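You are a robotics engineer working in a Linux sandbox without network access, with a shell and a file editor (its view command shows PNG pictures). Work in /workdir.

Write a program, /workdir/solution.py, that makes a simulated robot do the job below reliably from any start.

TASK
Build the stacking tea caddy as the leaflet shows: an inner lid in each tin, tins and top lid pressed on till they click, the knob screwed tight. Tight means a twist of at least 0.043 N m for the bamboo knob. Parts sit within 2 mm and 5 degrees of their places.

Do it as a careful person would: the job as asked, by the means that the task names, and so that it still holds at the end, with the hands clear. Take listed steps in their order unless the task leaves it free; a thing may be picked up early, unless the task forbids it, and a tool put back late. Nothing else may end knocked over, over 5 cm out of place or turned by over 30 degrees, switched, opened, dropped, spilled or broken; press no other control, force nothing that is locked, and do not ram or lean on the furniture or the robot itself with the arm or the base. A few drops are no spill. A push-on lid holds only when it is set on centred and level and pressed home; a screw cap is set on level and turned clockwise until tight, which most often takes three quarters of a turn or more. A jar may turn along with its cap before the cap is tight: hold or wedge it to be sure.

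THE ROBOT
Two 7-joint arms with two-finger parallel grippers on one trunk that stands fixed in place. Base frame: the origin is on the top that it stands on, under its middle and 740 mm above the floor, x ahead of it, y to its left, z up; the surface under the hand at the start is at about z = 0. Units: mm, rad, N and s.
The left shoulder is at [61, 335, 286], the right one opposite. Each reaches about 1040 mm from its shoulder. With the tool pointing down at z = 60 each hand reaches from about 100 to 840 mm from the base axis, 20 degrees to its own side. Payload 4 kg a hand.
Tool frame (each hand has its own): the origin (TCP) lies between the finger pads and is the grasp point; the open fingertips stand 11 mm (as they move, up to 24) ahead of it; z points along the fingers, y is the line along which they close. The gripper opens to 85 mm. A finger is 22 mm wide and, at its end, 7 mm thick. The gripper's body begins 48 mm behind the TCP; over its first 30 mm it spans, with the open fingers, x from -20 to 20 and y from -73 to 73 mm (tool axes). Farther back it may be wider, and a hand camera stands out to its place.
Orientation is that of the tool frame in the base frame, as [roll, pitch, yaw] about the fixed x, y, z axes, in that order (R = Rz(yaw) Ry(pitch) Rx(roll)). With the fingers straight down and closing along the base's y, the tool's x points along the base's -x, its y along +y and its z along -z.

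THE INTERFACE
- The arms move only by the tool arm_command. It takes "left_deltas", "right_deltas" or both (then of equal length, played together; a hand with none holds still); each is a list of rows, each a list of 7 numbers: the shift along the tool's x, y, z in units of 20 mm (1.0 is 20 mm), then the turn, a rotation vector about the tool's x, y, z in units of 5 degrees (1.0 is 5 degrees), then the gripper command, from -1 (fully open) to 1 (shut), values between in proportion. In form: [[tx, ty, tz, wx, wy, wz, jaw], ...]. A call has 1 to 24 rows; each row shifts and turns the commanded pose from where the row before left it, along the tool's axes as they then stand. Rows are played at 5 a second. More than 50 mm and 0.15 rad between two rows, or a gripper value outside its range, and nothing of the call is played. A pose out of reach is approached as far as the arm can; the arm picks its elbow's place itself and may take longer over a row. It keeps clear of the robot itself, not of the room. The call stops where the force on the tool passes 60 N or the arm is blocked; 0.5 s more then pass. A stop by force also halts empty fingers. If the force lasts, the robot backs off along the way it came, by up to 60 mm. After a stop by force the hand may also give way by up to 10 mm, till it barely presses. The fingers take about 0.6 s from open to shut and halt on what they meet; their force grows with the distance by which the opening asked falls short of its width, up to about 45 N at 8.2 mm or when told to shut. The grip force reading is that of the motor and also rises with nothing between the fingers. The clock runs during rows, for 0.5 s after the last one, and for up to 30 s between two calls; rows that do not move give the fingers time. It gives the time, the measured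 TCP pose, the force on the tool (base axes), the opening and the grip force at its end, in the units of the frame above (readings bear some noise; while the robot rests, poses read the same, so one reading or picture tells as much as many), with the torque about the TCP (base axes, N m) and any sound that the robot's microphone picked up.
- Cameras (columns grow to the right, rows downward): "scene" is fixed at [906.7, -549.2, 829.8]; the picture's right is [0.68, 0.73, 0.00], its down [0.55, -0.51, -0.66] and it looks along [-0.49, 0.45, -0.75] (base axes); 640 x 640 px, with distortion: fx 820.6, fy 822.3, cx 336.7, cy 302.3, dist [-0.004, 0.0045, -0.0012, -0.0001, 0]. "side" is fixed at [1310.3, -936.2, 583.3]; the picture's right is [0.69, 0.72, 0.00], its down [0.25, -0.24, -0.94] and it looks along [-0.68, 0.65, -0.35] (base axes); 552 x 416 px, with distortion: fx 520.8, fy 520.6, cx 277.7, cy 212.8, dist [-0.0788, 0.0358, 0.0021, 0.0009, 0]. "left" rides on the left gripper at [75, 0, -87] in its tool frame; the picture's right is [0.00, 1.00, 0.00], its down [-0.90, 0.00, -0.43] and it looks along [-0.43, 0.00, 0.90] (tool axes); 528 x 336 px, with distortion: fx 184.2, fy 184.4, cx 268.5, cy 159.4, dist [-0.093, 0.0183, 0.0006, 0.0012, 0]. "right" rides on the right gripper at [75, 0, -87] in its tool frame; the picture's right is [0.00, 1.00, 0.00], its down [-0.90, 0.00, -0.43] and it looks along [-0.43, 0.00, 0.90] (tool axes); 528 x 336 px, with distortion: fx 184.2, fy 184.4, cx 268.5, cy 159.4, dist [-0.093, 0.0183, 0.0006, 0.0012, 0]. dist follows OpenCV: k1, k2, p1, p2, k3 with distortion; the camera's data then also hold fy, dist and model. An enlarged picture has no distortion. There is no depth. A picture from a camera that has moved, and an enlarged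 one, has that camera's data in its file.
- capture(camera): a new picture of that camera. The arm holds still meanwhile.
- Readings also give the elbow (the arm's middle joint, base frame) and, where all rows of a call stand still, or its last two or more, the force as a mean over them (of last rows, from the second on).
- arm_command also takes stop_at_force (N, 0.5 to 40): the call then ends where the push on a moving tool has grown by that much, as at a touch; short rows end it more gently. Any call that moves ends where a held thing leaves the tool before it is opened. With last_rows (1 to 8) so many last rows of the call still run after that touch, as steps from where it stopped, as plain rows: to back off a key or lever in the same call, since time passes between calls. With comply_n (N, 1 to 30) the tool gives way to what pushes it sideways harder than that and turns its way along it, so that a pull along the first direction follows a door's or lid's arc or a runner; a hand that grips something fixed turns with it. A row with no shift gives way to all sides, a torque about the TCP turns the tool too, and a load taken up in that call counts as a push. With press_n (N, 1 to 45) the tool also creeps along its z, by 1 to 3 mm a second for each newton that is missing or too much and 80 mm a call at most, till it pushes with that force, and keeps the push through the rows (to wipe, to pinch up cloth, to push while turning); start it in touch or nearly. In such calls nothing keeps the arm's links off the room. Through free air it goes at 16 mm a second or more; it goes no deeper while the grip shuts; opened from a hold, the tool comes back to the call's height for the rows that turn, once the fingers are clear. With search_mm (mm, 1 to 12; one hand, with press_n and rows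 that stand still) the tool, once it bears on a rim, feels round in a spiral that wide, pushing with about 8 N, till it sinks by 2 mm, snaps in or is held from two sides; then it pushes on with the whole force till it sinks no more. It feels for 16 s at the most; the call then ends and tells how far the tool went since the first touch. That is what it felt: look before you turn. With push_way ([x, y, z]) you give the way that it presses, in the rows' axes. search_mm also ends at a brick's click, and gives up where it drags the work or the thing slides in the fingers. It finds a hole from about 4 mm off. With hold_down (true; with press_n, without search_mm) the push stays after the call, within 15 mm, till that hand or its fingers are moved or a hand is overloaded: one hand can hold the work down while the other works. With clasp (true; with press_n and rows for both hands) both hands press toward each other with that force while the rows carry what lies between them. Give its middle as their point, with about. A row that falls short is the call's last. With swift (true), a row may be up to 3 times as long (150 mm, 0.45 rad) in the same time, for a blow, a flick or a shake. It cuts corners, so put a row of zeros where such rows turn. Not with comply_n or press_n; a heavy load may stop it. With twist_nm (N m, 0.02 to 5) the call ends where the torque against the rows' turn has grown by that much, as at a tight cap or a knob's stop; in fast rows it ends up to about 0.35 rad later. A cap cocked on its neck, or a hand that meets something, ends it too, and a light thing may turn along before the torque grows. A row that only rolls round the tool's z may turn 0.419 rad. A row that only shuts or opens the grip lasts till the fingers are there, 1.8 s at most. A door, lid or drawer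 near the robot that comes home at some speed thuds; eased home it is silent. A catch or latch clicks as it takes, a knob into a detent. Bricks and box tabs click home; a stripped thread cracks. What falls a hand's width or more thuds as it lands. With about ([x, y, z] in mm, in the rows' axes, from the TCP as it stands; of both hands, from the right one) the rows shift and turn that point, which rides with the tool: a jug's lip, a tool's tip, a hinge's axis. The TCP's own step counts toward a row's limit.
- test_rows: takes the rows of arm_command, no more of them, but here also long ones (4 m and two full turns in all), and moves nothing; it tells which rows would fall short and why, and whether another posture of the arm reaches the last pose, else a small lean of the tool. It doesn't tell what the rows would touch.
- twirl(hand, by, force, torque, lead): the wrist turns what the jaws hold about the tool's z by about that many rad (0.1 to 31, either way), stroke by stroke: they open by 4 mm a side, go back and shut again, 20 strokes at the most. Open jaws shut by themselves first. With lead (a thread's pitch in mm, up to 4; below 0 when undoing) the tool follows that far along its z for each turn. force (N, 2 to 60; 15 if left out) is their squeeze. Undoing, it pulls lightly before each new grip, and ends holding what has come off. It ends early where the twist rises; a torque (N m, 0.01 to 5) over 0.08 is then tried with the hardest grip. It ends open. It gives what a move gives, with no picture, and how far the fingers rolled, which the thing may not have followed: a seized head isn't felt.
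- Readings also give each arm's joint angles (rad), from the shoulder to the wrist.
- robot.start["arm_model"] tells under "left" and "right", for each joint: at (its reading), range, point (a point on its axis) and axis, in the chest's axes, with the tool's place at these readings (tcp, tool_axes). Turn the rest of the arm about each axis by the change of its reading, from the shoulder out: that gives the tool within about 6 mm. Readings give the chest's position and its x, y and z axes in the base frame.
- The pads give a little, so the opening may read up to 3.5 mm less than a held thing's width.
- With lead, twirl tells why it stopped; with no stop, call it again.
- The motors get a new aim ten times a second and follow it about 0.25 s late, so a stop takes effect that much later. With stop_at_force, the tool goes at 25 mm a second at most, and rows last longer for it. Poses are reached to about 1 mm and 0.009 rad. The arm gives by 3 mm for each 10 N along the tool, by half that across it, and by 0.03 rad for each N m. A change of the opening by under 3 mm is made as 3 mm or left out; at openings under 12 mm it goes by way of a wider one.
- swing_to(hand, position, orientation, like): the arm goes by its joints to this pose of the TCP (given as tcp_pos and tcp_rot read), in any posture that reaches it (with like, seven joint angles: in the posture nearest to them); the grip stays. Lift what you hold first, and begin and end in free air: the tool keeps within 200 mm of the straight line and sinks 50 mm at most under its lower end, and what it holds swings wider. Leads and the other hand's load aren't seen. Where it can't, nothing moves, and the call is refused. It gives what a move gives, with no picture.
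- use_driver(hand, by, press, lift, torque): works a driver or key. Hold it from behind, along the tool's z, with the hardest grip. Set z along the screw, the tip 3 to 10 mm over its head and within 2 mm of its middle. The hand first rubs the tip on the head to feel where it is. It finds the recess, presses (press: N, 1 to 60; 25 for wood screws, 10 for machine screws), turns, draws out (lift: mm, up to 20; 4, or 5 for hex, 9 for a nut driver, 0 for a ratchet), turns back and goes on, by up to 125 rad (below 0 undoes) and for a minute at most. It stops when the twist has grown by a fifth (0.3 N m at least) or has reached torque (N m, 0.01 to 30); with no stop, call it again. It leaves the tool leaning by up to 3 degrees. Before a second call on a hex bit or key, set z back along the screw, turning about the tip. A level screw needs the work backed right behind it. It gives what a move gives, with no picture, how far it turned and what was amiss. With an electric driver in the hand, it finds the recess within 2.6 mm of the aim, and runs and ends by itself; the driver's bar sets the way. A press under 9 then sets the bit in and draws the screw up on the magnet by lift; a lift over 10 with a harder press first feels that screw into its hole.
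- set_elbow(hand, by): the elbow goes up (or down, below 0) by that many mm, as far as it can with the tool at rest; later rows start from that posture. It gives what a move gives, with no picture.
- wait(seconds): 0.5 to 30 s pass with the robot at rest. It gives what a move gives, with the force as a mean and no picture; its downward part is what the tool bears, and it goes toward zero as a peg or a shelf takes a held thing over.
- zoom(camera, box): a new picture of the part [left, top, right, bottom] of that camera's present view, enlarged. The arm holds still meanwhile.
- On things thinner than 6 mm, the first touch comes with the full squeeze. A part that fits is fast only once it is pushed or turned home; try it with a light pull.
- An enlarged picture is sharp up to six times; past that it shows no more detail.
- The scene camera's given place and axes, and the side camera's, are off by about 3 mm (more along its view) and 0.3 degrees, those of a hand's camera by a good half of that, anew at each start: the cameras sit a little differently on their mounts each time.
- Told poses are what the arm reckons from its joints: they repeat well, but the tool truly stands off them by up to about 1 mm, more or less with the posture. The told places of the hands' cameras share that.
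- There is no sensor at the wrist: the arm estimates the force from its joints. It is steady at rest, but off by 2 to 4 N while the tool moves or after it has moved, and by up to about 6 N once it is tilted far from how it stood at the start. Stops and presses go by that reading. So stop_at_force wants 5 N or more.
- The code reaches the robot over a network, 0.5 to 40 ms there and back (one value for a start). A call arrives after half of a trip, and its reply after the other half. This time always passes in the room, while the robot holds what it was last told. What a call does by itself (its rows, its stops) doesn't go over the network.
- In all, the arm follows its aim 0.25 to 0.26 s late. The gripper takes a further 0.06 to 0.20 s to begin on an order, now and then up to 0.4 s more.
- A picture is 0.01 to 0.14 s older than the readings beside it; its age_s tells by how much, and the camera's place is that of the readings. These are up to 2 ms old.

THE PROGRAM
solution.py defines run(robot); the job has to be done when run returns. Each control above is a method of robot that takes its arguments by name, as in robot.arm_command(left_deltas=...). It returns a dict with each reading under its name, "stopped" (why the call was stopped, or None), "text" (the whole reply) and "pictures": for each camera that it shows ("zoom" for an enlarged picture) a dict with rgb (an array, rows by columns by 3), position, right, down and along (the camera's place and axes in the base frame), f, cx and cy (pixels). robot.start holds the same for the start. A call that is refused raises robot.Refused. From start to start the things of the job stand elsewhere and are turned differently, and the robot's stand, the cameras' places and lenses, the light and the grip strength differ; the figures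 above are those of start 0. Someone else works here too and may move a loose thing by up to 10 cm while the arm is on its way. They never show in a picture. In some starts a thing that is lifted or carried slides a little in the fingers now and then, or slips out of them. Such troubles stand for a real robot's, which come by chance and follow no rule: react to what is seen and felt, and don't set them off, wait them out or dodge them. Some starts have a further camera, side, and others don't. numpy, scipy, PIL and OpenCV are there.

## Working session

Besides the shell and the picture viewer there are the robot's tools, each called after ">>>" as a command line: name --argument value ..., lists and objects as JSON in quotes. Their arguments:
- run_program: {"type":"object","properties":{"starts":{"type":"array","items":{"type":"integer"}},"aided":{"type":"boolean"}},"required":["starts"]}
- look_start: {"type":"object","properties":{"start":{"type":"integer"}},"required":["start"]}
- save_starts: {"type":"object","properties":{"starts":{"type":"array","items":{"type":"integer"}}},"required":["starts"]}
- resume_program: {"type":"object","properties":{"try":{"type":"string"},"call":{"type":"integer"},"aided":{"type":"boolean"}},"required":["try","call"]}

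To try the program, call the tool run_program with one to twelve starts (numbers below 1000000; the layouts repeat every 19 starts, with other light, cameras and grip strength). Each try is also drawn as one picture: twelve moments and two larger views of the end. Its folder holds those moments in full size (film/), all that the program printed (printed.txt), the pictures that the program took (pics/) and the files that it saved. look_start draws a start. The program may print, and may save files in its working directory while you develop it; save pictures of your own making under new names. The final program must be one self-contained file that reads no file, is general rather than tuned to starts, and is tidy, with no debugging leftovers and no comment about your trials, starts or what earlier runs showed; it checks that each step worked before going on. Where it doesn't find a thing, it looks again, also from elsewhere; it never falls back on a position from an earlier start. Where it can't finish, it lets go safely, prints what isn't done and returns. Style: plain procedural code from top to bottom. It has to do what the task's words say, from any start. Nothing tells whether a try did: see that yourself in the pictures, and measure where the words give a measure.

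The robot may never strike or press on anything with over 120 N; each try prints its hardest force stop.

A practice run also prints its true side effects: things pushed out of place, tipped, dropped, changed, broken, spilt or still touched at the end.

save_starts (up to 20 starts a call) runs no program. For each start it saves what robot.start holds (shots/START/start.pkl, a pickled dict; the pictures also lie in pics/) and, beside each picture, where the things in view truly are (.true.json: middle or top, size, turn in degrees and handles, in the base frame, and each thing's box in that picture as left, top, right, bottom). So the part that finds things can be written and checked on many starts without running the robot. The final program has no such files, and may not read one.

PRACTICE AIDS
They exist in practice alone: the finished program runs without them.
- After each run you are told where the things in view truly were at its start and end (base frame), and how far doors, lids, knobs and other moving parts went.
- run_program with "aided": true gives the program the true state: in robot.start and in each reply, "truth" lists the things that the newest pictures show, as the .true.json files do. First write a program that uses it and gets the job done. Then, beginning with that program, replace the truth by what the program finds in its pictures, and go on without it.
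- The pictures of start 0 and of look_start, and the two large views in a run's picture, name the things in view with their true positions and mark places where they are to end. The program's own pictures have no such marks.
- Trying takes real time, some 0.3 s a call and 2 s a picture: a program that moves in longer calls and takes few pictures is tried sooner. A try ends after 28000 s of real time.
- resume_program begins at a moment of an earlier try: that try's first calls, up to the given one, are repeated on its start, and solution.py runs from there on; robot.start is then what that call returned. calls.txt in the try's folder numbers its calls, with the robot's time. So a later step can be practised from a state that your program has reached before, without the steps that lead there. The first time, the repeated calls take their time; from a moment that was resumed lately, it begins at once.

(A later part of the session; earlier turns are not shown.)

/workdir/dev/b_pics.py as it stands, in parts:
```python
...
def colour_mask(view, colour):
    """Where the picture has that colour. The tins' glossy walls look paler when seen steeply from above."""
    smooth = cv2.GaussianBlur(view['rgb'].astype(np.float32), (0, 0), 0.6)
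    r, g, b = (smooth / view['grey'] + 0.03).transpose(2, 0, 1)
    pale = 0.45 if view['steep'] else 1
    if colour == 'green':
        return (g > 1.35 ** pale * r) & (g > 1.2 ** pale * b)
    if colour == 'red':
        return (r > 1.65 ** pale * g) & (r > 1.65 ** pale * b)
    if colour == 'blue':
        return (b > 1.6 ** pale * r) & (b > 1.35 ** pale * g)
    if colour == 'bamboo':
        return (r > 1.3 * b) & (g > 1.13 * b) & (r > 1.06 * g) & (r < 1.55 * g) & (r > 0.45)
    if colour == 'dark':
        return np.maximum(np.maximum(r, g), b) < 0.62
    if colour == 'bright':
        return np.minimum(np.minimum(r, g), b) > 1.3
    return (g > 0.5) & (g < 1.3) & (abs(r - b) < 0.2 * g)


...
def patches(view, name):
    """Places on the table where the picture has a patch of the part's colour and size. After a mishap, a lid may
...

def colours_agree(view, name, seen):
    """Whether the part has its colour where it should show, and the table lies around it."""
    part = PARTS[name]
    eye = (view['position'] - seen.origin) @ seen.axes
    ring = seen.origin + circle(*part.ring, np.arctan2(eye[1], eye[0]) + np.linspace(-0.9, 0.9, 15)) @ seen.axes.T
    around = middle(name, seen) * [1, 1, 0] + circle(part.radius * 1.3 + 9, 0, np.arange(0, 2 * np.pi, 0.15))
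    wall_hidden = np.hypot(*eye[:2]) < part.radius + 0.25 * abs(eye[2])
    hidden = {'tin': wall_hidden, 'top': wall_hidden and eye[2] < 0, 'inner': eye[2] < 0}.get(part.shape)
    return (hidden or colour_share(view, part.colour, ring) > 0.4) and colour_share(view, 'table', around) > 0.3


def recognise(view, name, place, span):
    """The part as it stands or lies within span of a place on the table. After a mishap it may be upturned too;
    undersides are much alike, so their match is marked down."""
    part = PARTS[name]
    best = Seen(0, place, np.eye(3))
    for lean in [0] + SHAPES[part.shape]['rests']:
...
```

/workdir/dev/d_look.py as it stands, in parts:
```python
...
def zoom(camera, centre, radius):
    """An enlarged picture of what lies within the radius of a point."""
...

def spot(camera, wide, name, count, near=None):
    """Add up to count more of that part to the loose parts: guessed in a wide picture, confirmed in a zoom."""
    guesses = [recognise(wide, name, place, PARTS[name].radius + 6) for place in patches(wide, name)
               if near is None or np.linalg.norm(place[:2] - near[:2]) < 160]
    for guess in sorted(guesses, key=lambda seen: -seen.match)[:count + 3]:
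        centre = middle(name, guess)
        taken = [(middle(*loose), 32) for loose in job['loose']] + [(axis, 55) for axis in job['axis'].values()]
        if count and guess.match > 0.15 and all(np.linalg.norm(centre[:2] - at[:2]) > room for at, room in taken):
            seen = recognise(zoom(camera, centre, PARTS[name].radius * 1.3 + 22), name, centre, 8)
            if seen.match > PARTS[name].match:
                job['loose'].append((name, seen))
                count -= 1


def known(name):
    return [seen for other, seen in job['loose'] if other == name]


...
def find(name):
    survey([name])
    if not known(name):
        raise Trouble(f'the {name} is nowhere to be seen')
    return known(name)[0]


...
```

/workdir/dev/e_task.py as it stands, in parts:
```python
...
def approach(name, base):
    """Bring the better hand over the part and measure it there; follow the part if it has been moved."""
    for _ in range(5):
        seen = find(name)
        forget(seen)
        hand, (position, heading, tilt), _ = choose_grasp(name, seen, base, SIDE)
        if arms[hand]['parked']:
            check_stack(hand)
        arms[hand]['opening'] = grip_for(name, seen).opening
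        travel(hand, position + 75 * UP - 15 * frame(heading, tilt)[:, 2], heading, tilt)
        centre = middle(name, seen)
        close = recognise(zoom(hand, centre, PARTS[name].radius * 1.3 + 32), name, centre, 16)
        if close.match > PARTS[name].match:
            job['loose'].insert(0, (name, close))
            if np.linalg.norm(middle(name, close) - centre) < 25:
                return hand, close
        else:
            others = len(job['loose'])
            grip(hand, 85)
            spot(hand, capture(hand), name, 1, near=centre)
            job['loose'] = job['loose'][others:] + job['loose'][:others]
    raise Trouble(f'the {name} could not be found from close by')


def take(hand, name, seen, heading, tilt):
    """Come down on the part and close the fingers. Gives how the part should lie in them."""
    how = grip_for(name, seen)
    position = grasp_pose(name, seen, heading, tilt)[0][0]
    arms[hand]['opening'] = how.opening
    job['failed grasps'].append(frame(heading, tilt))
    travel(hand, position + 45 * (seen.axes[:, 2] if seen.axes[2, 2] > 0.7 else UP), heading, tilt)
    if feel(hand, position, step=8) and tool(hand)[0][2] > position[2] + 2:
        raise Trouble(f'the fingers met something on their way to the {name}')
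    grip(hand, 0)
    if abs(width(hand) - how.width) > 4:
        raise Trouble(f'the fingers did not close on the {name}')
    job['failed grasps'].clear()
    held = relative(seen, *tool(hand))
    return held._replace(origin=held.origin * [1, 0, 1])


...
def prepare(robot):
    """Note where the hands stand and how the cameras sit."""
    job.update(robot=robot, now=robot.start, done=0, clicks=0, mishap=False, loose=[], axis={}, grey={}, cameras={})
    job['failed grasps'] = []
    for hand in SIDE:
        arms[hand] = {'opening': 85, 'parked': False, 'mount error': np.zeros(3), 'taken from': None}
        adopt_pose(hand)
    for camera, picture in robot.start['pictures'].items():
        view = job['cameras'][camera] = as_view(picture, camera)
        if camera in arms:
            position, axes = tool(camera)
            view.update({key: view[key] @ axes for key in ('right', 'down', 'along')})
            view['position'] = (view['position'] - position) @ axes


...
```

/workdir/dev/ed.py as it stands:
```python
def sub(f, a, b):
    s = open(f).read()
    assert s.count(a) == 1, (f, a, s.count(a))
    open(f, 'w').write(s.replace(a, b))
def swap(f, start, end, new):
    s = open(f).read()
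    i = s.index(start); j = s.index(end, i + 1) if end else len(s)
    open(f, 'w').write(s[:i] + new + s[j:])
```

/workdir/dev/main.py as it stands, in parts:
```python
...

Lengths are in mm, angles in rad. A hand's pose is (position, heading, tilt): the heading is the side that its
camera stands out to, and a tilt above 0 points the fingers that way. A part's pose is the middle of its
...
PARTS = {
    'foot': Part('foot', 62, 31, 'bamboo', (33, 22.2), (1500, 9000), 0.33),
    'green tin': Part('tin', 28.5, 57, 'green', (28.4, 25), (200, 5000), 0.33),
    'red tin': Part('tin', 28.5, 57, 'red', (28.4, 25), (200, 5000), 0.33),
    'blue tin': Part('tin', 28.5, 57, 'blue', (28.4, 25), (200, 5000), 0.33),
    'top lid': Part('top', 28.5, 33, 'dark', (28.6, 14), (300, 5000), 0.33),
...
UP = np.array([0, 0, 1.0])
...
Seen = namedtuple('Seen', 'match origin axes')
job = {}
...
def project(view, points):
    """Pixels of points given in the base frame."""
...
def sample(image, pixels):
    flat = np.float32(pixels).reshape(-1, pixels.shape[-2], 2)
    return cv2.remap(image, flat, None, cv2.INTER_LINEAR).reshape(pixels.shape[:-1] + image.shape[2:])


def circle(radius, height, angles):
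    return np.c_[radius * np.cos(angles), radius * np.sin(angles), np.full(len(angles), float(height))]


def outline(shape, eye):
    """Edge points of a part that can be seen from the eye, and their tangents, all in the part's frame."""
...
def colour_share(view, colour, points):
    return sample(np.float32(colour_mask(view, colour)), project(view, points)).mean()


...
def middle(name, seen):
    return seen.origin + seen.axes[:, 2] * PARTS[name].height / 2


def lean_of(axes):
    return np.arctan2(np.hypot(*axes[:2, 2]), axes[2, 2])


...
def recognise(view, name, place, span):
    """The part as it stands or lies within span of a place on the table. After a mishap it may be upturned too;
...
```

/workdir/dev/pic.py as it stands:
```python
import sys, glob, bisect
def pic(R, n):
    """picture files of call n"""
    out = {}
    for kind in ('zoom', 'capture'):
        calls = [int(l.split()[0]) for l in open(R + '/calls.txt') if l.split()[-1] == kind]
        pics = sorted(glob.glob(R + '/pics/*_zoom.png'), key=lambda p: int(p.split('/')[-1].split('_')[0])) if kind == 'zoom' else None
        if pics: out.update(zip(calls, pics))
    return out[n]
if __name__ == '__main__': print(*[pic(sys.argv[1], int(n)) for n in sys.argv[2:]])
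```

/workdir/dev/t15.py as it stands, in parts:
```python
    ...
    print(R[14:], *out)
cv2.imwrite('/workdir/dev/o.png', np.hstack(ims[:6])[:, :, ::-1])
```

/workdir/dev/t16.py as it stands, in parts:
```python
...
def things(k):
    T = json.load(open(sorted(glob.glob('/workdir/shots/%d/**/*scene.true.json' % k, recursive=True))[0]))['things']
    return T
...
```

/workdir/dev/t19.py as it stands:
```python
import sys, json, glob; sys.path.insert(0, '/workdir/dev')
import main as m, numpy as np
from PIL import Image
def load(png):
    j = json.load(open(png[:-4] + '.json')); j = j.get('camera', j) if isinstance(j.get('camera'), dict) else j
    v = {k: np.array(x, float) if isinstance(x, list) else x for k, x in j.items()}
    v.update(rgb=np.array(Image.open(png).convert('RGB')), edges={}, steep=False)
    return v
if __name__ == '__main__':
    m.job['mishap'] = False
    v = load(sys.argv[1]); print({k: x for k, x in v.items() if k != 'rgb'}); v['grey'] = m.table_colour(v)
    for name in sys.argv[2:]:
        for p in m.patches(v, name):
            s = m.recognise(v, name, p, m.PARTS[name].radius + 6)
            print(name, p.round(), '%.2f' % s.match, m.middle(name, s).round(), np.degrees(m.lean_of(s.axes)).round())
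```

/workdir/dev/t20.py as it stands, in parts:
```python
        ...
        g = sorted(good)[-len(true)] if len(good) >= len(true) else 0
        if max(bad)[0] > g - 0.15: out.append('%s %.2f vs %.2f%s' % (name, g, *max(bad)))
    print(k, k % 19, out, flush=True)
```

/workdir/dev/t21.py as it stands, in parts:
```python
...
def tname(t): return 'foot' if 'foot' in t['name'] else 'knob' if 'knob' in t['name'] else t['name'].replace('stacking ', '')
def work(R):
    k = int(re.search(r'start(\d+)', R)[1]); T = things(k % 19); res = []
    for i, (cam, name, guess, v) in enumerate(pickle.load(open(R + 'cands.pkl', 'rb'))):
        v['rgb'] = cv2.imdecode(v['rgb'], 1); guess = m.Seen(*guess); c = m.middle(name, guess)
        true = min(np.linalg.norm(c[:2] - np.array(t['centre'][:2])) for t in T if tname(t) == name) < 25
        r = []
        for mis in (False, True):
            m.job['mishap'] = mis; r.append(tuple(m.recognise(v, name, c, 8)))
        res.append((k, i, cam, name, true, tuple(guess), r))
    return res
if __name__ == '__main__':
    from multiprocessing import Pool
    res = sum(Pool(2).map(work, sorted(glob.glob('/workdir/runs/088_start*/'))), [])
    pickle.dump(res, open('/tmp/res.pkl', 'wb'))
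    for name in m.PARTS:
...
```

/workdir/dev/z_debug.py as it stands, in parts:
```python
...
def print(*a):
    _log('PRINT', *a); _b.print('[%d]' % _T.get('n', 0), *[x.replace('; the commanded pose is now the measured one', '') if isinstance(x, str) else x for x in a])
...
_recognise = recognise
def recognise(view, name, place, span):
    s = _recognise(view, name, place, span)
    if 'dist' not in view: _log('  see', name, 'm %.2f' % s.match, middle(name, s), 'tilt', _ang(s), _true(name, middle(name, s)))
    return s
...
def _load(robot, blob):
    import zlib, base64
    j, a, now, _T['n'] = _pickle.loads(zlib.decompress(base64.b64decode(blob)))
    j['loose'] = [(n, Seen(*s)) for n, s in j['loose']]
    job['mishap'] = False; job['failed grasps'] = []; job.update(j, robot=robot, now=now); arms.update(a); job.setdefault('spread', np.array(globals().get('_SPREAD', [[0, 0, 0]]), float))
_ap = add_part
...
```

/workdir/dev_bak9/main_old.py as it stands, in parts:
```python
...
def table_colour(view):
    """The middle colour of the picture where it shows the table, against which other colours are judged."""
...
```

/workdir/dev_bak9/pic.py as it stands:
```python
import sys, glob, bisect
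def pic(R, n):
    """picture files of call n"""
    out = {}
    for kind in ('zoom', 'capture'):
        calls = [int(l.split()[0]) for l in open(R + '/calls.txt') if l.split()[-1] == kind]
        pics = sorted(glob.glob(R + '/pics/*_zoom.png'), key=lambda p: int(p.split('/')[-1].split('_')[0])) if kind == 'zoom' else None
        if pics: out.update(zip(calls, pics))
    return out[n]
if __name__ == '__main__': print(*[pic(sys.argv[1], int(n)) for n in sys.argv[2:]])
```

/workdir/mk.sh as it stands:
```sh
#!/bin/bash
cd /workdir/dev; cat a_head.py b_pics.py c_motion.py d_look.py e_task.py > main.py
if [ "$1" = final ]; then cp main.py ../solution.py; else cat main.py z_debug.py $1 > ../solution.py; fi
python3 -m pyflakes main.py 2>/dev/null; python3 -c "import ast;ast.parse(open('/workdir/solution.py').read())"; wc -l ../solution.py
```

```bash
cd /workdir; cat > dev/t22.py <<'E'
from t21 import *
res = pickle.load(open('/tmp/res.pkl', 'rb')); C = {}
def view(k, i):
    if k not in C: C[k] = pickle.load(open('/workdir/runs/088_start%d/cands.pkl' % k, 'rb'))
    v = dict(C[k][i][3]); v['rgb'] = cv2.imdecode(v['rgb'], 1); return v
if __name__ == '__main__':
    ims = []
    for k, i, cam, name, true, guess, r in res:
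        s = m.Seen(*r[1 if not true else 0])
        if (not true and s.match > (0.215 if name == 'knob' else 0.265)) or (true and s.match < 0.36):
            v = view(k, i); im = v['rgb'].copy(); sc = 240 / max(im.shape[:2])
            im = cv2.resize(im, None, fx=sc, fy=sc, interpolation=cv2.INTER_AREA)
            P = m.outline(m.PARTS[name].shape, (v['position'] - s.origin) @ s.axes)[0]
            for p in m.project(v, s.origin + P @ s.axes.T): cv2.circle(im, tuple(np.int32(p * sc).tolist()), 0, (255, 255, 0), -1)
            t = np.zeros((240, 240, 3), np.uint8); t[:im.shape[0], :im.shape[1]] = im
            cv2.putText(t, '%d %s %s %s %.2f' % (k, cam, name, 'T' if true else 'F', s.match), (2, 12), 0, .45, (0, 255, 0) if true else (255, 80, 80), 1)
            cv2.putText(t, '%d,%d g%.2f' % (*m.middle(name, s)[:2], guess[0]), (2, 26), 0, .45, (255, 255, 255), 1)
            ims.append(t)
    ims += [np.zeros((240, 240, 3), np.uint8)] * (-len(ims) % 7)
    cv2.imwrite('/workdir/dev/o.png', np.vstack([np.hstack(ims[i:i + 7]) for i in range(0, len(ims), 7)])[:, :, ::-1])
E
cd dev; python3 t22.py; cd ..; echo; grep -h "see knob" runs/0{64,76,78,79,87}_*/log.txt | awk '{print $6}' | sort -n | head -30 | tr '\n' ' '; grep -H "see knob m 0.[0-3]" runs/0{64,76,77,78,79,87}_*/log.txt | cut -c1-110
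```

```text
0.11 0.12 0.12 0.12 0.12 0.13 0.13 0.13 0.14 0.14 0.14 0.14 0.14 0.15 0.15 0.15 0.16 0.16 0.16 0.17 0.17 0.17 0.17 0.18 0.18 0.19 0.20 0.21 0.21 0.23 runs/076_start2028/log.txt:[221 372]   see knob m 0.30 [590.8   4.7  14. ] tilt 90.0 
runs/076_start2028/log.txt:[224 375]   see knob m 0.23 [459.  -56.   13.8] tilt 62.0 
runs/076_start2028/log.txt:[225 375]   see knob m 0.32 [590.9   4.7  14. ] tilt 90.0 
runs/076_start2028/log.txt:[235 404]   see knob m 0.32 [590.1   4.8  14. ] tilt 90.0 
runs/076_start2028/log.txt:[238 406]   see knob m 0.16 [453.8 -66.2  13.8] tilt 62.0 
runs/076_start2028/log.txt:[239 406]   see knob m 0.34 [590.1   4.9  14. ] tilt 90.0 
runs/076_start2028/log.txt:[241 414]   see knob m 0.31 [590.1   5.   14. ] tilt 90.0 
runs/076_start2028/log.txt:[244 417]   see knob m 0.34 [590.1   5.1  14. ] tilt 90.0 
runs/076_start2028/log.txt:[246 424]   see knob m 0.32 [590.1   4.9  14. ] tilt 90.0 
runs/076_start2028/log.txt:[249 427]   see knob m 0.12 [453.1 -65.3  13.8] tilt 62.0 
runs/076_start2028/log.txt:[250 427]   see knob m 0.33 [590.1   4.9  14. ] tilt 90.0 
runs/076_start2028/log.txt:[252 435]   see knob m 0.32 [590.1   4.9  14. ] tilt 90.0 
runs/076_start2028/log.txt:[255 438]   see knob m 0.14 [453.  -65.6  13.8] tilt 62.0 
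runs/076_start2028/log.txt:[256 438]   see knob m 0.32 [590.    4.9  14. ] tilt 90.0 
runs/076_start2028/log.txt:[275 476]   see knob m 0.31 [590.1   5.1  14. ] tilt 90.0 
runs/076_start2028/log.txt:[278 478]   see knob m 0.24 [458.  -56.6  13.8] tilt 62.0 
runs/076_start2028/log.txt:[279 478]   see knob m 0.33 [590.2   5.   14. ] tilt 90.0 
runs/076_start2028/log.txt:[288 504]   see knob m 0.31 [590.3   5.2  14. ] tilt 90.0 
runs/076_start2028/log.txt:[291 507]   see knob m 0.18 [451.2 -68.7  13.8] tilt 62.0 
runs/076_start2028/log.txt:[292 507]   see knob m 0.34 [590.4   5.1  14. ] tilt 90.0 
runs/076_start2028/log.txt:[294 516]   see knob m 0.31 [590.2   4.9  14. ] tilt 90.0 
runs/076_start2028/log.txt:[297 519]   see knob m 0.33 [590.2   4.8  14. ] tilt 90.0 
runs/076_start2028/log.txt:[299 526]   see knob m 0.32 [590.2   5.   14. ] tilt 90.0 
runs/076_start2028/log.txt:[302 529]   see knob m 0.17 [452.5 -66.8  13.8] tilt 62.0 
runs/076_start2028/log.txt:[303 529]   see knob m 0.33 [590.1   5.   14. ] tilt 90.0 
runs/076_start2028/log.txt:[305 538]   see knob m 0.29 [590.1   5.   14. ] tilt 90.0 
runs/076_start2028/log.txt:[308 540]   see knob m 0.35 [590.1   5.   14. ] tilt 90.0 
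runs/076_start2028/log.txt:[320 562]   see knob m 0.32 [590.1   5.1  14. ] tilt 90.0 
runs/076_start2028/log.txt:[323 564]   see knob m 0.14 [452.6 -65.9  13.8] tilt 62.0 
runs/076_start2028/log.txt:[324 564]   see knob m 0.34 [590.   5.  14.] tilt 90.0 
runs/076_start2028/log.txt:[326 573]   see knob m 0.32 [590.2   4.9  14. ] tilt 90.0 
runs/076_start2028/log.txt:[329 576]   see knob m 0.14 [452.7 -66.   13.8] tilt 62.0 
runs/076_start2028/log.txt:[330 576]   see knob m 0.32 [590.1   4.9  14. ] tilt 90.0 
runs/076_start2028/log.txt:[339 602]   see knob m 0.32 [590.2   5.2  14. ] tilt 90.0 
runs/076_start2028/log.txt:[342 604]   see knob m 0.20 [451.  -68.7  13.8] tilt 62.0 
runs/076_start2028/log.txt:[343 604]   see knob m 0.34 [590.2   5.2  14. ] tilt 90.0 
runs/076_start2028/log.txt:[345 614]   see knob m 0.31 [590.1   4.9  14. ] tilt 90.0 
runs/076_start2028/log.txt:[348 616]   see knob m 0.13 [455.2 -61.9  13.8] tilt 62.0 
runs/076_start2028/log.txt:[349 616]   see knob m 0.35 [590.2   4.9  14. ] tilt 90.0 
runs/076_start2028/log.txt:[351 625]   see knob m 0.32 [590.1   4.9  14. ] tilt 90.0 
runs/076_start2028/log.txt:[354 627]   see knob m 0.15 [452.4 -66.4  13.8] tilt 62.0 
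runs/076_start2028/log.txt:[355 627]   see knob m 0.33 [590.1   4.9  14. ] tilt 90.0 
runs/076_start2028/log.txt:[367 650]   see knob m 0.32 [590.2   4.8  14. ] tilt 90.0 
runs/076_start2028/log.txt:[370 653]   see knob m 0.12 [453.6 -60.2  14. ] tilt 90.0 
runs/076_start2028/log.txt:[371 653]   see knob m 0.34 [590.2   4.8  14. ] tilt 90.0 
runs/076_start2028/log.txt:[373 662]   see knob m 0.33 [590.2   5.   14. ] tilt 90.0 
runs/076_start2028/log.txt:[376 664]   see knob m 0.21 [453.5 -65.7  13.8] tilt 62.0 
runs/076_start2028/log.txt:[377 664]   see knob m 0.35 [590.2   5.1  14. ] tilt 90.0 
runs/076_start2028/log.txt:[379 674]   see knob m 0.32 [590.1   5.   14. ] tilt 90.0 
runs/076_start2028/log.txt:[382 676]   see knob m 0.17 [454.2 -64.8  13.8] tilt 62.0 
runs/076_start2028/log.txt:[383 676]   see knob m 0.33 [590.2   5.   14. ] tilt 90.0 
runs/076_start2028/log.txt:[392 702]   see knob m 0.32 [590.1   5.1  14. ] tilt 90.0 
runs/076_start2028/log.txt:[395 704]   see knob m 0.23 [474.3 -52.   13.8] tilt 62.0 
runs/076_start2028/log.txt:[396 704]   see knob m 0.34 [590.    5.1  14. ] tilt 90.0 
runs/076_start2028/log.txt:[398 713]   see knob m 0.32 [590.1   5.1  14. ] tilt 90.0 
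runs/076_start2028/log.txt:[401 716]   see knob m 0.15 [449.1 -64.2  13.8] tilt 62.0 
runs/076_start2028/log.txt:[402 716]   see knob m 0.34 [590.1   5.1  14. ] tilt 90.0 
runs/076_start2028/log.txt:[414 739]   see knob m 0.30 [590.2   4.9  14. ] tilt 90.0 
runs/076_start2028/log.txt:[417 741]   see knob m 0.12 [449.2 -64.4  13.8] tilt 62.0 
runs/076_start2028/log.txt:[418 741]   see knob m 0.35 [590.3   4.9  14. ] tilt 90.0 
runs/076_start2028/log.txt:[420 750]   see knob m 0.32 [590.2   5.   14. ] tilt 90.0 
runs/076_start2028/log.txt:[423 752]   see knob m 0.12 [453.1 -65.7  13.8] tilt 62.0 
runs/076_start2028/log.txt:[424 752]   see knob m 0.32 [590.2   5.1  14. ] tilt 90.0 
runs/076_start2028/log.txt:[433 778]   see knob m 0.33 [590.2   5.   14. ] tilt 90.0 
runs/076_start2028/log.txt:[436 780]   see knob m 0.17 [454.7 -64.5  13.8] tilt 62.0 
runs/076_start2028/log.txt:[437 780]   see knob m 0.33 [590.2   5.1  14. ] tilt 90.0 
runs/076_start2028/log.txt:[439 789]   see knob m 0.30 [590.1   5.   14. ] tilt 90.0 
runs/076_start2028/log.txt:[442 791]   see knob m 0.13 [452.9 -65.3  13.8] tilt 62.0 
runs/076_start2028/log.txt:[443 791]   see knob m 0.32 [590.1   5.   14. ] tilt 90.0 
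runs/076_start2028/log.txt:[452 816]   see knob m 0.31 [590.2   5.1  14. ] tilt 90.0 
runs/076_start2028/log.txt:[455 819]   see knob m 0.11 [459.7 -61.3  14. ] tilt 90.0 
runs/076_start2028/log.txt:[456 819]   see knob m 0.34 [590.1   5.   14. ] tilt 90.0 
runs/076_start2028/log.txt:[468 841]   see knob m 0.31 [589.9   4.8  14. ] tilt 90.0 
runs/076_start2028/log.txt:[471 844]   see knob m 0.33 [589.9   4.8  14. ] tilt 90.0 
runs/076_start2028/log.txt:[473 851]   see knob m 0.31 [590.3   5.1  14. ] tilt 90.0 
runs/076_start2028/log.txt:[476 853]   see knob m 0.14 [456.6 -60.   13.8] tilt 62.0 
runs/076_start2028/log.txt:[477 853]   see knob m 0.35 [590.2   5.1  14. ] tilt 90.0 
runs/076_start2028/log.txt:[479 862]   see knob m 0.30 [590.2   5.2  14. ] tilt 90.0 
runs/076_start2028/log.txt:[482 864]   see knob m 0.21 [458.3 -55.8  13.8] tilt 62.0 
runs/076_start2028/log.txt:[483 864]   see knob m 0.34 [590.1   5.   14. ] tilt 90.0 
runs/076_start2028/log.txt:[485 872]   see knob m 0.32 [590.1   5.   14. ] tilt 90.0 
runs/076_start2028/log.txt:[488 874]   see knob m 0.35 [590.1   5.   14. ] tilt 90.0 
runs/076_start2028/log.txt:[490 881]   see knob m 0.31 [590.    5.1  14. ] tilt 90.0 
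runs/076_start2028/log.txt:[493 884]   see knob m 0.19 [453.4 -65.6  13.8] tilt 62.0 
runs/076_start2028/log.txt:[494 884]   see knob m 0.34 [590.1   5.2  14. ] tilt 90.0 
runs/076_start2028/log.txt:[506 906]   see knob m 0.30 [590.4   5.1  14. ] tilt 90.0 
runs/076_start2028/log.txt:[509 908]   see knob m 0.35 [590.3   5.1  14. ] tilt 90.0 
runs/076_start2028/log.txt:[511 915]   see knob m 0.32 [590.2   4.9  14. ] tilt 90.0 
runs/076_start2028/log.txt:[514 917]   see knob m 0.33 [590.2   5.   14. ] tilt 90.0 
runs/076_start2028/log.txt:[516 924]   see knob m 0.31 [589.8   5.1  14. ] tilt 90.0 
runs/076_start2028/log.txt:[519 926]   see knob m 0.15 [452.4 -66.1  13.8] tilt 62.0 
runs/076_start2028/log.txt:[520 926]   see knob m 0.33 [589.9   4.8  14. ] tilt 90.0 
runs/076_start2028/log.txt:[522 934]   see knob m 0.31 [589.9   4.8  14. ] tilt 90.0 
runs/076_start2028/log.txt:[525 936]   see knob m 0.32 [589.9   4.9  14. ] tilt 90.0 
runs/076_start2028/log.txt:[526 936]   see knob m 0.16 [452.6 -66.2  13.8] tilt 62.0 
runs/076_start2028/log.txt:[535 961]   see knob m 0.33 [590.2   4.8  14. ] tilt 90.0 
runs/076_start2028/log.txt:[538 963]   see knob m 0.18 [453.1 -66.9  13.8] tilt 62.0 
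runs/076_start2028/log.txt:[539 963]   see knob m 0.33 [590.2   4.9  14. ] tilt 90.0 
runs/076_start2028/log.txt:[551 985]   see knob m 0.30 [590.1   5.   14. ] tilt 90.0 
runs/076_start2028/log.txt:[554 987]   see knob m 0.14 [452.7 -66.   13.8] tilt 62.0 
runs/076_start2028/log.txt:[555 987]   see knob m 0.35 [590.1   5.   14. ] tilt 90.0 
runs/076_start2028/log.txt:[557 996]   see knob m 0.32 [590.2   5.   14. ] tilt 90.0 
runs/076_start2028/log.txt:[560 998]   see knob m 0.25 [457.4 -58.8  13.8] tilt 62.0 
runs/076_start2028/log.txt:[561 998]   see knob m 0.34 [590.1   5.   14. ] tilt 90.0 
runs/076_start2028/log.txt:[563 1006]   see knob m 0.31 [590.2   5.   14. ] tilt 90.0 
runs/076_start2028/log.txt:[566 1008]   see knob m 0.13 [452.5 -66.1  13.8] tilt 62.0 
runs/076_start2028/log.txt:[567 1008]   see knob m 0.34 [590.2   5.   14. ] tilt 90.0 
runs/076_start2028/log.txt:[569 1016]   see knob m 0.31 [590.1   5.   14. ] tilt 90.0 
runs/076_start2028/log.txt:[572 1019]   see knob m 0.24 [457.8 -57.6  13.8] tilt 62.0 
runs/076_start2028/log.txt:[573 1019]   see knob m 0.32 [590.1   5.   14. ] tilt 90.0 
runs/076_start2028/log.txt:[583 1046]   see knob m 0.32 [590.2   5.   14. ] tilt 90.0 
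runs/076_start2028/log.txt:[586 1048]   see knob m 0.17 [452.1 -67.2  13.8] tilt 62.0 
runs/076_start2028/log.txt:[587 1048]   see knob m 0.34 [590.2   5.   14. ] tilt 90.0 
runs/076_start2028/log.txt:[599 1070]   see knob m 0.31 [590.2   5.   14. ] tilt 90.0 
runs/076_start2028/log.txt:[602 1073]   see knob m 0.34 [590.1   5.1  14. ] tilt 90.0 
runs/076_start2028/log.txt:[604 1080]   see knob m 0.32 [590.4   5.1  14. ] tilt 90.0 
runs/076_start2028/log.txt:[607 1082]   see knob m 0.35 [590.3   5.1  14. ] tilt 90.0 
runs/076_start2028/log.txt:[609 1089]   see knob m 0.31 [590.2   5.1  14. ] tilt 90.0 
runs/076_start2028/log.txt:[612 1091]   see knob m 0.32 [590.1   5.1  14. ] tilt 90.0 
runs/076_start2028/log.txt:[613 1091]   see knob m 0.16 [453.4 -66.   13.8] tilt 62.0 
runs/076_start2028/log.txt:[623 1118]   see knob m 0.34 [590.2   4.9  14. ] tilt 90.0 
runs/078_start3035/log.txt:[220 359]   see knob m 0.31 [592.    4.4  14. ] tilt 90.0 
runs/078_start3035/log.txt:[259 434]   see knob m 0.33 [592.3   5.3  14. ] tilt 90.0 
runs/079_start4004/log.txt:[222 365]   see knob m 0.33 [591.7   4.8  14. ] tilt 90.0 
runs/079_start4004/log.txt:[261 441]   see knob m 0.31 [591.1   5.6  14. ] tilt 90.0 
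runs/087_start5049/log.txt:[12 20]   see knob m 0.38 [586.9   8.9  14. ] tilt 90.0 
runs/087_start5087/log.txt:[20 21]   see knob m 0.39 [593.6   1.3  14. ] tilt 90.0 
runs/087_start5087/log.txt:[271 476]   see knob m 0.38 [590.9   4.8  14. ] tilt 90.0 
```

View /workdir/dev/o.png

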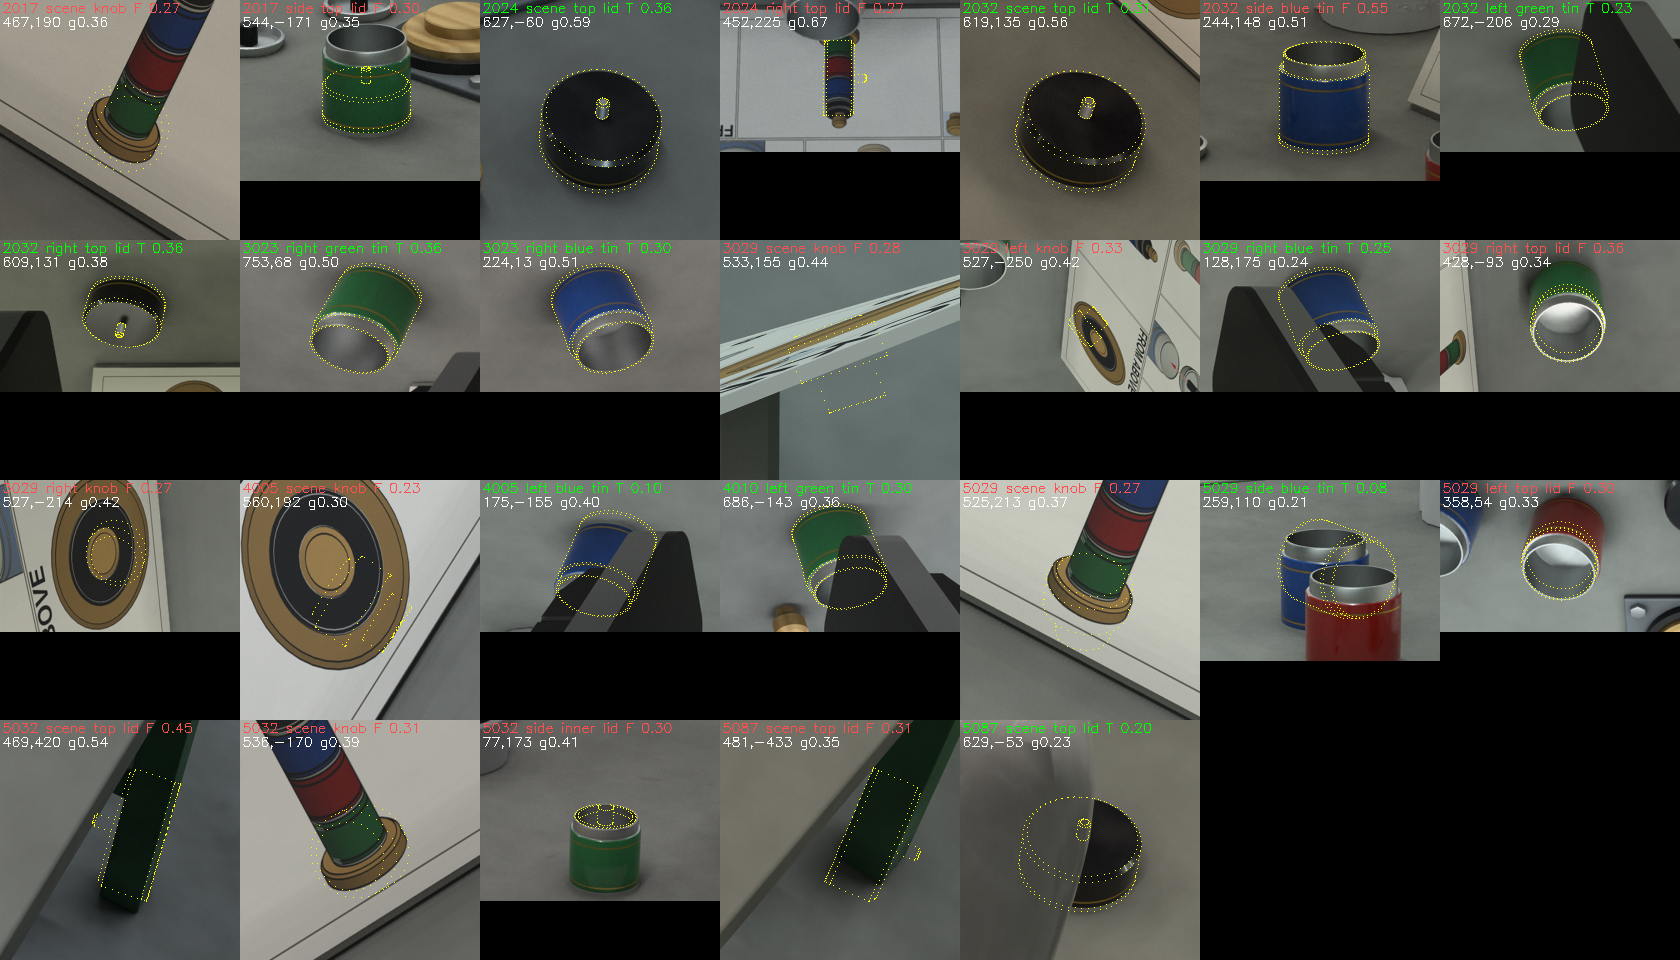

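```bash
cd /workdir; python3 - <<'E'
import glob, re
best = {}
for f in sorted(sum([glob.glob('runs/%s_*/log.txt' % r) for r in ('064', '076', '078', '079', '087')], [])):
    last = None
    for l in open(f):
        k = re.match(r'\[(\d+) \d+\]\s+see (.*?) m ([\d.]+)', l)
        if k: last = (float(k[3]), f[5:18], k[1])
        k = re.match(r'\[\d+ \d+\] GRASP (.*?) (left|right)', l)
        if k: best.setdefault(k[1], []).append(last)
for n, v in best.items(): print(n, len(v), *['%.2f' % x[0] for x in sorted(v)[:10]], sorted(v)[0][1:])
E
cat > dev/t23.py <<'E'
from t22 import *
def chroma(v, name, s):
    part = m.PARTS[name]; eye = (v['position'] - s.origin) @ s.axes
    ring = s.origin + m.circle(*part.ring, np.arctan2(eye[1], eye[0]) + np.linspace(-0.9, 0.9, 15)) @ s.axes.T
    c = m.sample(cv2.GaussianBlur(v['rgb'].astype(np.float32), (0, 0), 0.6), m.project(v, ring)) / v['grey'] + 0.03
    return np.median(c.max(1) / c.min(1)), np.median(c.max(1) - c.min(1))
def fill(v, s, k):
    P = m.outline('knob', (v['position'] - s.origin) @ s.axes)[0]; c = m.UP * 14
    return m.colour_share(v, 'bamboo', s.origin + (c + k * (P - c)) @ s.axes.T)
for name in ('top lid', 'inner lid'):
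    for t in (True, False):
        L = sorted((*chroma(view(k, i), name, m.Seen(*r[0])), r[0][0]) for k, i, cam, n, true, g, r in res if n == name and true == t and r[0][0] > .22)
        print(name, t, *['%.2f/%.2f(%d)' % (a, b, 100 * c) for a, b, c in (L[-8:] if t else L)])
for t in (True, False):
    L = sorted((fill(view(k, i), m.Seen(*r[0]), .75), r[0][0]) for k, i, cam, n, true, g, r in res if n == 'knob' and true == t and r[0][0] > .15)
    print('knob', t, *['%.2f(%d)' % (a, 100 * c) for a, c in L[:14]])
E
cd dev; python3 t23.py
```

```text
green tin 65 0.43 0.44 0.44 0.47 0.47 0.50 0.51 0.51 0.51 0.51 ('078_start3024', '38')
inner lid 176 0.54 0.58 0.58 0.58 0.59 0.59 0.60 0.60 0.60 0.60 ('078_start3024', '71')
red tin 58 0.52 0.53 0.53 0.54 0.54 0.55 0.55 0.55 0.56 0.56 ('087_start5026', '92')
blue tin 62 0.47 0.48 0.49 0.50 0.51 0.52 0.53 0.54 0.54 0.55 ('079_start4010', '205')
top lid 54 0.45 0.46 0.47 0.47 0.47 0.47 0.49 0.49 0.50 0.50 ('078_start3024', '246')
knob 55 0.31 0.31 0.33 0.33 0.34 0.38 0.40 0.40 0.40 0.42 ('078_start3035', '220')
top lid True 1.05/0.01(46) 1.05/0.01(44) 1.05/0.02(30) 1.06/0.01(35) 1.06/0.01(39) 1.06/0.01(46) 1.07/0.01(39) 1.07/0.02(44)
top lid False 1.06/0.02(25) 1.06/0.04(26) 1.56/0.24(24) 1.61/0.17(27) 1.69/0.11(30) 1.76/0.23(25) 1.79/0.10(44) 1.92/0.23(23) 2.00/0.28(24) 2.03/0.25(30) 2.20/0.25(25)
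inner lid True 1.10/0.02(66) 1.10/0.02(60) 1.11/0.02(64) 1.11/0.02(67) 1.11/0.02(67) 1.12/0.02(64) 1.12/0.03(64) 1.12/0.02(59)
inner lid False 1.06/0.03(30)
knob True 0.70(49) 0.93(52) 0.94(53) 0.95(60) 0.98(65) 0.98(45) 0.98(63) 0.98(59) 0.98(60) 0.98(50) 0.99(49) 0.99(65) 1.00(38) 1.00(41)
knob False 0.03(15) 0.19(28) 0.38(27) 0.43(27) 0.45(31) 0.48(20) 0.49(16) 0.58(20) 0.61(27) 0.65(32) 0.65(22) 0.80(19)
```

```bash
cd /workdir/dev; cat > t24.py <<'E'
import zlib
from t22 import *
from pic import pic
def fill(v, s, k):
    P = m.outline('knob', (v['position'] - s.origin) @ s.axes)[0]; c = m.UP * 14
    return m.colour_share(v, 'bamboo', s.origin + (c + k * (P - c)) @ s.axes.T)
def closeviews(names, runs=('064', '076', '078', '079', '087')):
    for f in sorted(sum([glob.glob('/workdir/runs/%s_*/log.txt' % r) for r in runs], [])):
        R = f[:-8]; st = sorted(glob.glob(R + '/state_*green*.bin'))
        if not st: continue
        j, a, _, _ = pickle.loads(zlib.decompress(open(st[0], 'rb').read()))
        for l in open(f):
            k = re.match(r'\[(\d+) \d+\]\s+see (.*?) m ([\d.]+) \[(.*?)\]', l)
            if k: last = k
            k = re.match(r'\[\d+ \d+\] GRASP (.*?) (left|right)', l)
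            if k and k[1] in names:
                v = load(pic(R, int(last[1]))); v.update(grey=j['grey'][k[2]], steep=True)
                yield R[-13:], k[1], v, np.array(last[4].split(), float), float(last[3])
if __name__ == '__main__':
    m.job['mishap'] = False; out = []
    for R, name, v, c, match in closeviews(['knob']):
        s = m.recognise(v, 'knob', c, 8)
        out.append((round(fill(v, s, .75), 2), round(fill(v, s, .6), 2), round(s.match, 2), int(np.degrees(m.lean_of(s.axes))), R))
    for o in sorted(out)[:12]: print(o)
    for t in (True, False):
        L = sorted((fill(view(k, i), m.Seen(*r[0]), .75), fill(view(k, i), m.Seen(*r[0]), .6), fill(view(k, i), m.Seen(*r[0]), .85), r[0][0], k, cam) for k, i, cam, n, true, g, r in res if n == 'knob' and true == t and r[0][0] > .15)
        print('knob', t, *['%.2f/%.2f/%.2f(%.2f %d %s)' % x for x in (L[:4] if t else L[-6:])])
E
python3 t24.py
```

```text
(np.float32(1.0), np.float32(1.0), np.float64(0.3), 89, '079_start4004')
(np.float32(1.0), np.float32(1.0), np.float64(0.32), 89, '078_start3035')
(np.float32(1.0), np.float32(1.0), np.float64(0.32), 89, '079_start4004')
(np.float32(1.0), np.float32(1.0), np.float64(0.34), 89, '076_start2028')
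(np.float32(1.0), np.float32(1.0), np.float64(0.34), 89, '078_start3035')
(np.float32(1.0), np.float32(1.0), np.float64(0.37), 89, '087_start5087')
(np.float32(1.0), np.float32(1.0), np.float64(0.39), 89, '087_start5030')
(np.float32(1.0), np.float32(1.0), np.float64(0.4), 0, '064_start2022')
(np.float32(1.0), np.float32(1.0), np.float64(0.4), 90, '087_start5049')
(np.float32(1.0), np.float32(1.0), np.float64(0.41), 0, '076_start2030')
(np.float32(1.0), np.float32(1.0), np.float64(0.41), 89, '087_start5068')
(np.float32(1.0), np.float32(1.0), np.float64(0.42), 0, '078_start3026')
knob True 0.70/0.67/0.72(0.50 4007 side) 0.93/0.90/0.94(0.52 5032 side) 0.94/1.00/0.93(0.53 5029 left) 0.95/0.89/0.98(0.60 2032 side)
knob False 0.49/0.51/0.51(0.16 2024 scene) 0.58/0.47/0.63(0.20 4005 right) 0.61/0.48/0.62(0.27 3029 right) 0.65/0.54/0.66(0.33 3029 left) 0.65/0.46/0.65(0.23 4005 scene) 0.80/0.83/0.79(0.20 2024 scene)
```

```bash
cd /workdir/dev; python3 - <<'E'
from ed import *
sub('b_pics.py', """        return np.maximum(np.maximum(r, g), b) < 0.62
    if colour == 'bright':
        return np.minimum(np.minimum(r, g), b) > 1.3
""", """        return np.max([r, g, b], 0) < np.minimum(0.62, 1.3 * np.min([r, g, b], 0) + 0.03)
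    if colour == 'bright':
        return np.min([r, g, b], 0) > 1.3
""")
swap('b_pics.py', 'def colours_agree', 'def recognise', '''def colours_agree(view, name, seen):
    """Whether the part has its colour where it should show, and the table lies around it. The knob has to be
    bamboo all over, which tells it from the leaflet's drawings."""
    part = PARTS[name]
    eye = (view['position'] - seen.origin) @ seen.axes
    spots, least = circle(*part.ring, np.arctan2(eye[1], eye[0]) + np.linspace(-0.9, 0.9, 15)), 0.4
    if name == 'knob':
        spots, least = 0.6 * outline(part.shape, eye)[0] + 5.6 * UP, 0.7
    around = middle(name, seen) * [1, 1, 0] + circle(part.radius * 1.3 + 9, 0, np.arange(0, 2 * np.pi, 0.15))
    wall_hidden = np.hypot(*eye[:2]) < part.radius + 0.25 * abs(eye[2])
    hidden = {'tin': wall_hidden, 'top': wall_hidden and eye[2] < 0, 'inner': eye[2] < 0}.get(part.shape)
    coloured = hidden or colour_share(view, part.colour, seen.origin + spots @ seen.axes.T) > least
    return coloured and colour_share(view, 'table', around) > 0.3


''')
swap('d_look.py', 'def spot(', 'def known', '''def is_new(name, seen):
    """Whether a sight lies apart from the known parts, the caddy, and the places where a close look found nothing."""
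    taken = [(middle(*loose), 32) for loose in job['loose']] + [(axis, 55) for axis in job['axis'].values()]
    taken += [(place, 20) for place in job['empty places']]
    return all(np.linalg.norm((middle(name, seen) - place)[:2]) > room for place, room in taken)


def spot(camera, wide, name, count, near=None):
    """Add up to count more of that part to the loose parts: guessed in a wide picture, confirmed in a zoom."""
    guesses = [recognise(wide, name, place, PARTS[name].radius + 6) for place in patches(wide, name)
               if near is None or np.linalg.norm(place[:2] - near[:2]) < 160]
    for guess in sorted(guesses, key=lambda seen: -seen.match)[:count + 3]:
        centre = middle(name, guess)
        if count and guess.match > 0.15 and is_new(name, guess):
            seen = recognise(zoom(camera, centre, PARTS[name].radius * 1.3 + 22), name, centre, 8)
            if seen.match > PARTS[name].match and is_new(name, seen):
                job['loose'].append((name, seen))
                count -= 1


''')
sub('d_look.py', """    if not known(name):
        raise""", """    if not known(name):
        job['empty places'].clear()
        raise""")
sub('e_task.py', """            job['loose'] = job['loose'][others:] + job['loose'][:others]
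""", """            job['loose'] = job['loose'][others:] + job['loose'][:others]
            job['empty places'].append(centre)
""")
sub('e_task.py', """    job['failed grasps'].clear()
""", """    job['failed grasps'].clear()
    job['empty places'].clear()
""")
sub('e_task.py', """    job['failed grasps'] = []
""", """    job.update({'failed grasps': [], 'empty places': []})
""")
sub('z_debug.py', "job['failed grasps'] = [];", "job['failed grasps'] = []; job['empty places'] = [];")
E
cd ..; ./mk.sh; cp /tmp/a.txt /tmp/a0.txt; cp /tmp/b.txt /tmp/b0.txt
sed -i "s/if max(bad)\[0\] > g - 0.15:/if max(bad)[0] > g - 0.15 or g < 0.4:/" dev/t20.py
export OMP_NUM_THREADS=1; (python3 dev/t20.py 064 076 087 > /tmp/a.txt &  python3 dev/t20.py 078 079 > /tmp/b.txt; wait); cat /tmp/a.txt /tmp/b.txt | grep -v '\[\]'
```

```text
1377 ../solution.py
2014 0 ['inner lid 0.52 vs 0.44U83,168']
2022 8 ['blue tin 0.26 vs 0.00']
2028 14 ['knob 0.38 vs 0.00']
5030 14 ['knob 0.36 vs 0.00']
5032 16 ['inner lid 0.38 vs 0.12U64,-9']
5049 14 ['knob 0.34 vs 0.00']
5068 14 ['knob 0.37 vs 0.00']
5087 14 ['foot 0.00 vs 0.00', 'top lid 0.23 vs 0.18L741,26', 'knob 0.00 vs 0.00', 'inner lid 0.00 vs 0.00U475,-137']
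3023 2 ['foot 0.53 vs 0.45U670,210']
3035 14 ['knob 0.35 vs 0.00', 'inner lid 0.00 vs 0.00U99,-146']
4004 14 ['knob 0.37 vs 0.00']
4005 15 ['blue tin 0.00 vs 0.00']
4009 0 ['top lid 0.00 vs 0.00U684,313', 'inner lid 0.00 vs 0.21U768,357']
4010 1 ['top lid 0.56 vs 0.43L897,-401']
```

```bash
cd /workdir/dev; cat > t25.py <<'E'
from t24 import *
# wide pictures of run 088: is every true candidate still guessed?  zooms: still confirmed?
from multiprocessing import Pool
def one(a):
    k, i, cam, name, true, g, r = a
    m.job['mishap'] = False
    return m.recognise(view(k, i), name, m.middle(name, m.Seen(*g)), 8).match
def close(a):
    R, name, v, c, match = a
    m.job['mishap'] = False
    return (round(m.recognise(v, name, c, 4).match - match, 2), name, R, match)
if __name__ == '__main__':
    S = [a for a in res if a[3] in ('knob', 'top lid', 'inner lid') and (a[4] or a[6][0][0] > .2)]
    P = Pool(2); new = P.map(one, S)
    print('lost', [(a[0], a[2], a[3], round(a[6][0][0], 2), round(n, 2)) for a, n in zip(S, new) if a[4] and n < a[6][0][0] - .03])
    print('false', sorted([(round(float(n), 2), a[0], a[2], a[3]) for a, n in zip(S, new) if not a[4]], reverse=True)[:8])
    print(sorted(P.map(close, list(closeviews(['top lid', 'inner lid', 'knob']))))[:12])
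E
OMP_NUM_THREADS=1 python3 t25.py
```

```text
lost [(4007, 'side', 'knob', np.float64(0.5), np.float64(0.16))]
false [(0.3, 5032, 'side', 'inner lid'), (0.27, 5029, 'left', 'top lid'), (0.26, 2017, 'scene', 'top lid'), (0.24, 4010, 'side', 'top lid'), (0.22, 4007, 'side', 'inner lid'), (0.21, 5029, 'side', 'inner lid'), (0.21, 4007, 'side', 'inner lid'), (0.21, 2032, 'side', 'top lid')]
[(-0.69, 'inner lid', '079_start4005', 0.69), (-0.68, 'inner lid', '079_start4005', 0.68), (np.float64(-0.23), 'inner lid', '087_start5030', 0.69), (np.float64(-0.22), 'inner lid', '087_start5030', 0.71), (np.float64(-0.22), 'top lid', '087_start5030', 0.56), (np.float64(-0.2), 'inner lid', '087_start5030', 0.73), (np.float64(-0.19), 'inner lid', '087_start5030', 0.64), (np.float64(-0.16), 'inner lid', '078_start3021', 0.69), (np.float64(-0.16), 'top lid', '087_start5025', 0.59), (np.float64(-0.14), 'inner lid', '079_start4005', 0.72), (np.float64(-0.13), 'top lid', '079_start4005', 0.52), (np.float64(-0.11), 'inner lid', '079_start4005', 0.7)]
```

```bash
cd /workdir/dev; cat > t26.py <<'E'
from t24 import *
import main_old as o
from multiprocessing import Pool
def close(a):
    R, name, v, c, match = a
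    m.job['mishap'] = o.job['mishap'] = match > 0 and R.endswith('4005')
    return (round(m.recognise(v, name, c, 4).match - o.recognise(v, name, c, 4).match, 2), name, R, match)
def wide(a):
    png, k = a; T = things(k % 19); v = load(png); v['steep'] = 'left' in png or 'right' in png
    v['grey'] = m.table_colour(v); out = []; m.job['mishap'] = o.job['mishap'] = False
    for t in T:
        name = tname(t)
        if name not in ('knob', 'top lid', 'inner lid'): continue
        r = []
        for M in (o, m):
            S = [M.recognise(v, name, p, M.PARTS[name].radius + 6) for p in M.patches(v, name) if np.linalg.norm(p[:2] - t['centre'][:2]) < 45]
            r.append(round(float(max([0] + [s.match for s in S if np.linalg.norm(m.middle(name, s)[:2] - t['centre'][:2]) < 25])), 2))
        out.append((r[1] - r[0], r, name, png[14:]))
    return out
if __name__ == '__main__':
    P = Pool(2)
    print(sorted(P.map(close, list(closeviews(['top lid', 'inner lid', 'knob']))))[:5])
    W = [(p, int(re.search(r'start(\d+)', p)[1])) for p in glob.glob('/workdir/runs/088_*/pics/*.png') + glob.glob('/workdir/runs/0[678]*/pics/000_s*.png')[::3] if 'zoom' not in p and '000_left' not in p and '000_right' not in p]
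    L = sorted(sum(P.map(wide, W), [])); print(len(W), len(L), sum(x[1][0] > .15 for x in L), sum(x[1][1] > .15 for x in L))
    for x in L[:10] + L[-5:]: print(x[1:])
E
OMP_NUM_THREADS=1 timeout 570 python3 t26.py
```

```text
[(np.float64(0.0), 'inner lid', '064_start2014', 0.62), (np.float64(0.0), 'inner lid', '064_start2014', 0.65), (np.float64(0.0), 'inner lid', '064_start2014', 0.76), (np.float64(0.0), 'inner lid', '064_start2015', 0.6), (np.float64(0.0), 'inner lid', '064_start2015', 0.6)]
117 585 518 516
([0.27, 0.0], 'knob', '076_start2029/pics/000_side.png')
([0.24, 0.0], 'knob', '087_start5033/pics/000_side.png')
([0.39, 0.35], 'knob', '079_start4004/pics/000_side.png')
([0.0, 0.0], 'inner lid', '064_start2020/pics/000_side.png')
([0.0, 0.0], 'inner lid', '076_start2031/pics/000_side.png')
([0.0, 0.0], 'inner lid', '076_start2031/pics/000_side.png')
([0.0, 0.0], 'inner lid', '076_start2031/pics/000_side.png')
([0.0, 0.0], 'inner lid', '078_start3027/pics/000_side.png')
([0.0, 0.0], 'inner lid', '078_start3035/pics/000_scene.png')
([0.0, 0.0], 'inner lid', '078_start3035/pics/000_scene.png')
([0.69, 0.69], 'inner lid', '078_start3025/pics/000_scene.png')
([0.69, 0.69], 'inner lid', '088_start2017/pics/000_scene.png')
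([0.69, 0.69], 'inner lid', '088_start2017/pics/000_scene.png')
([0.69, 0.69], 'inner lid', '088_start2017/pics/007_scene.png')
([0.45, 0.48], 'knob', '088_start5032/pics/027_side.png')
```

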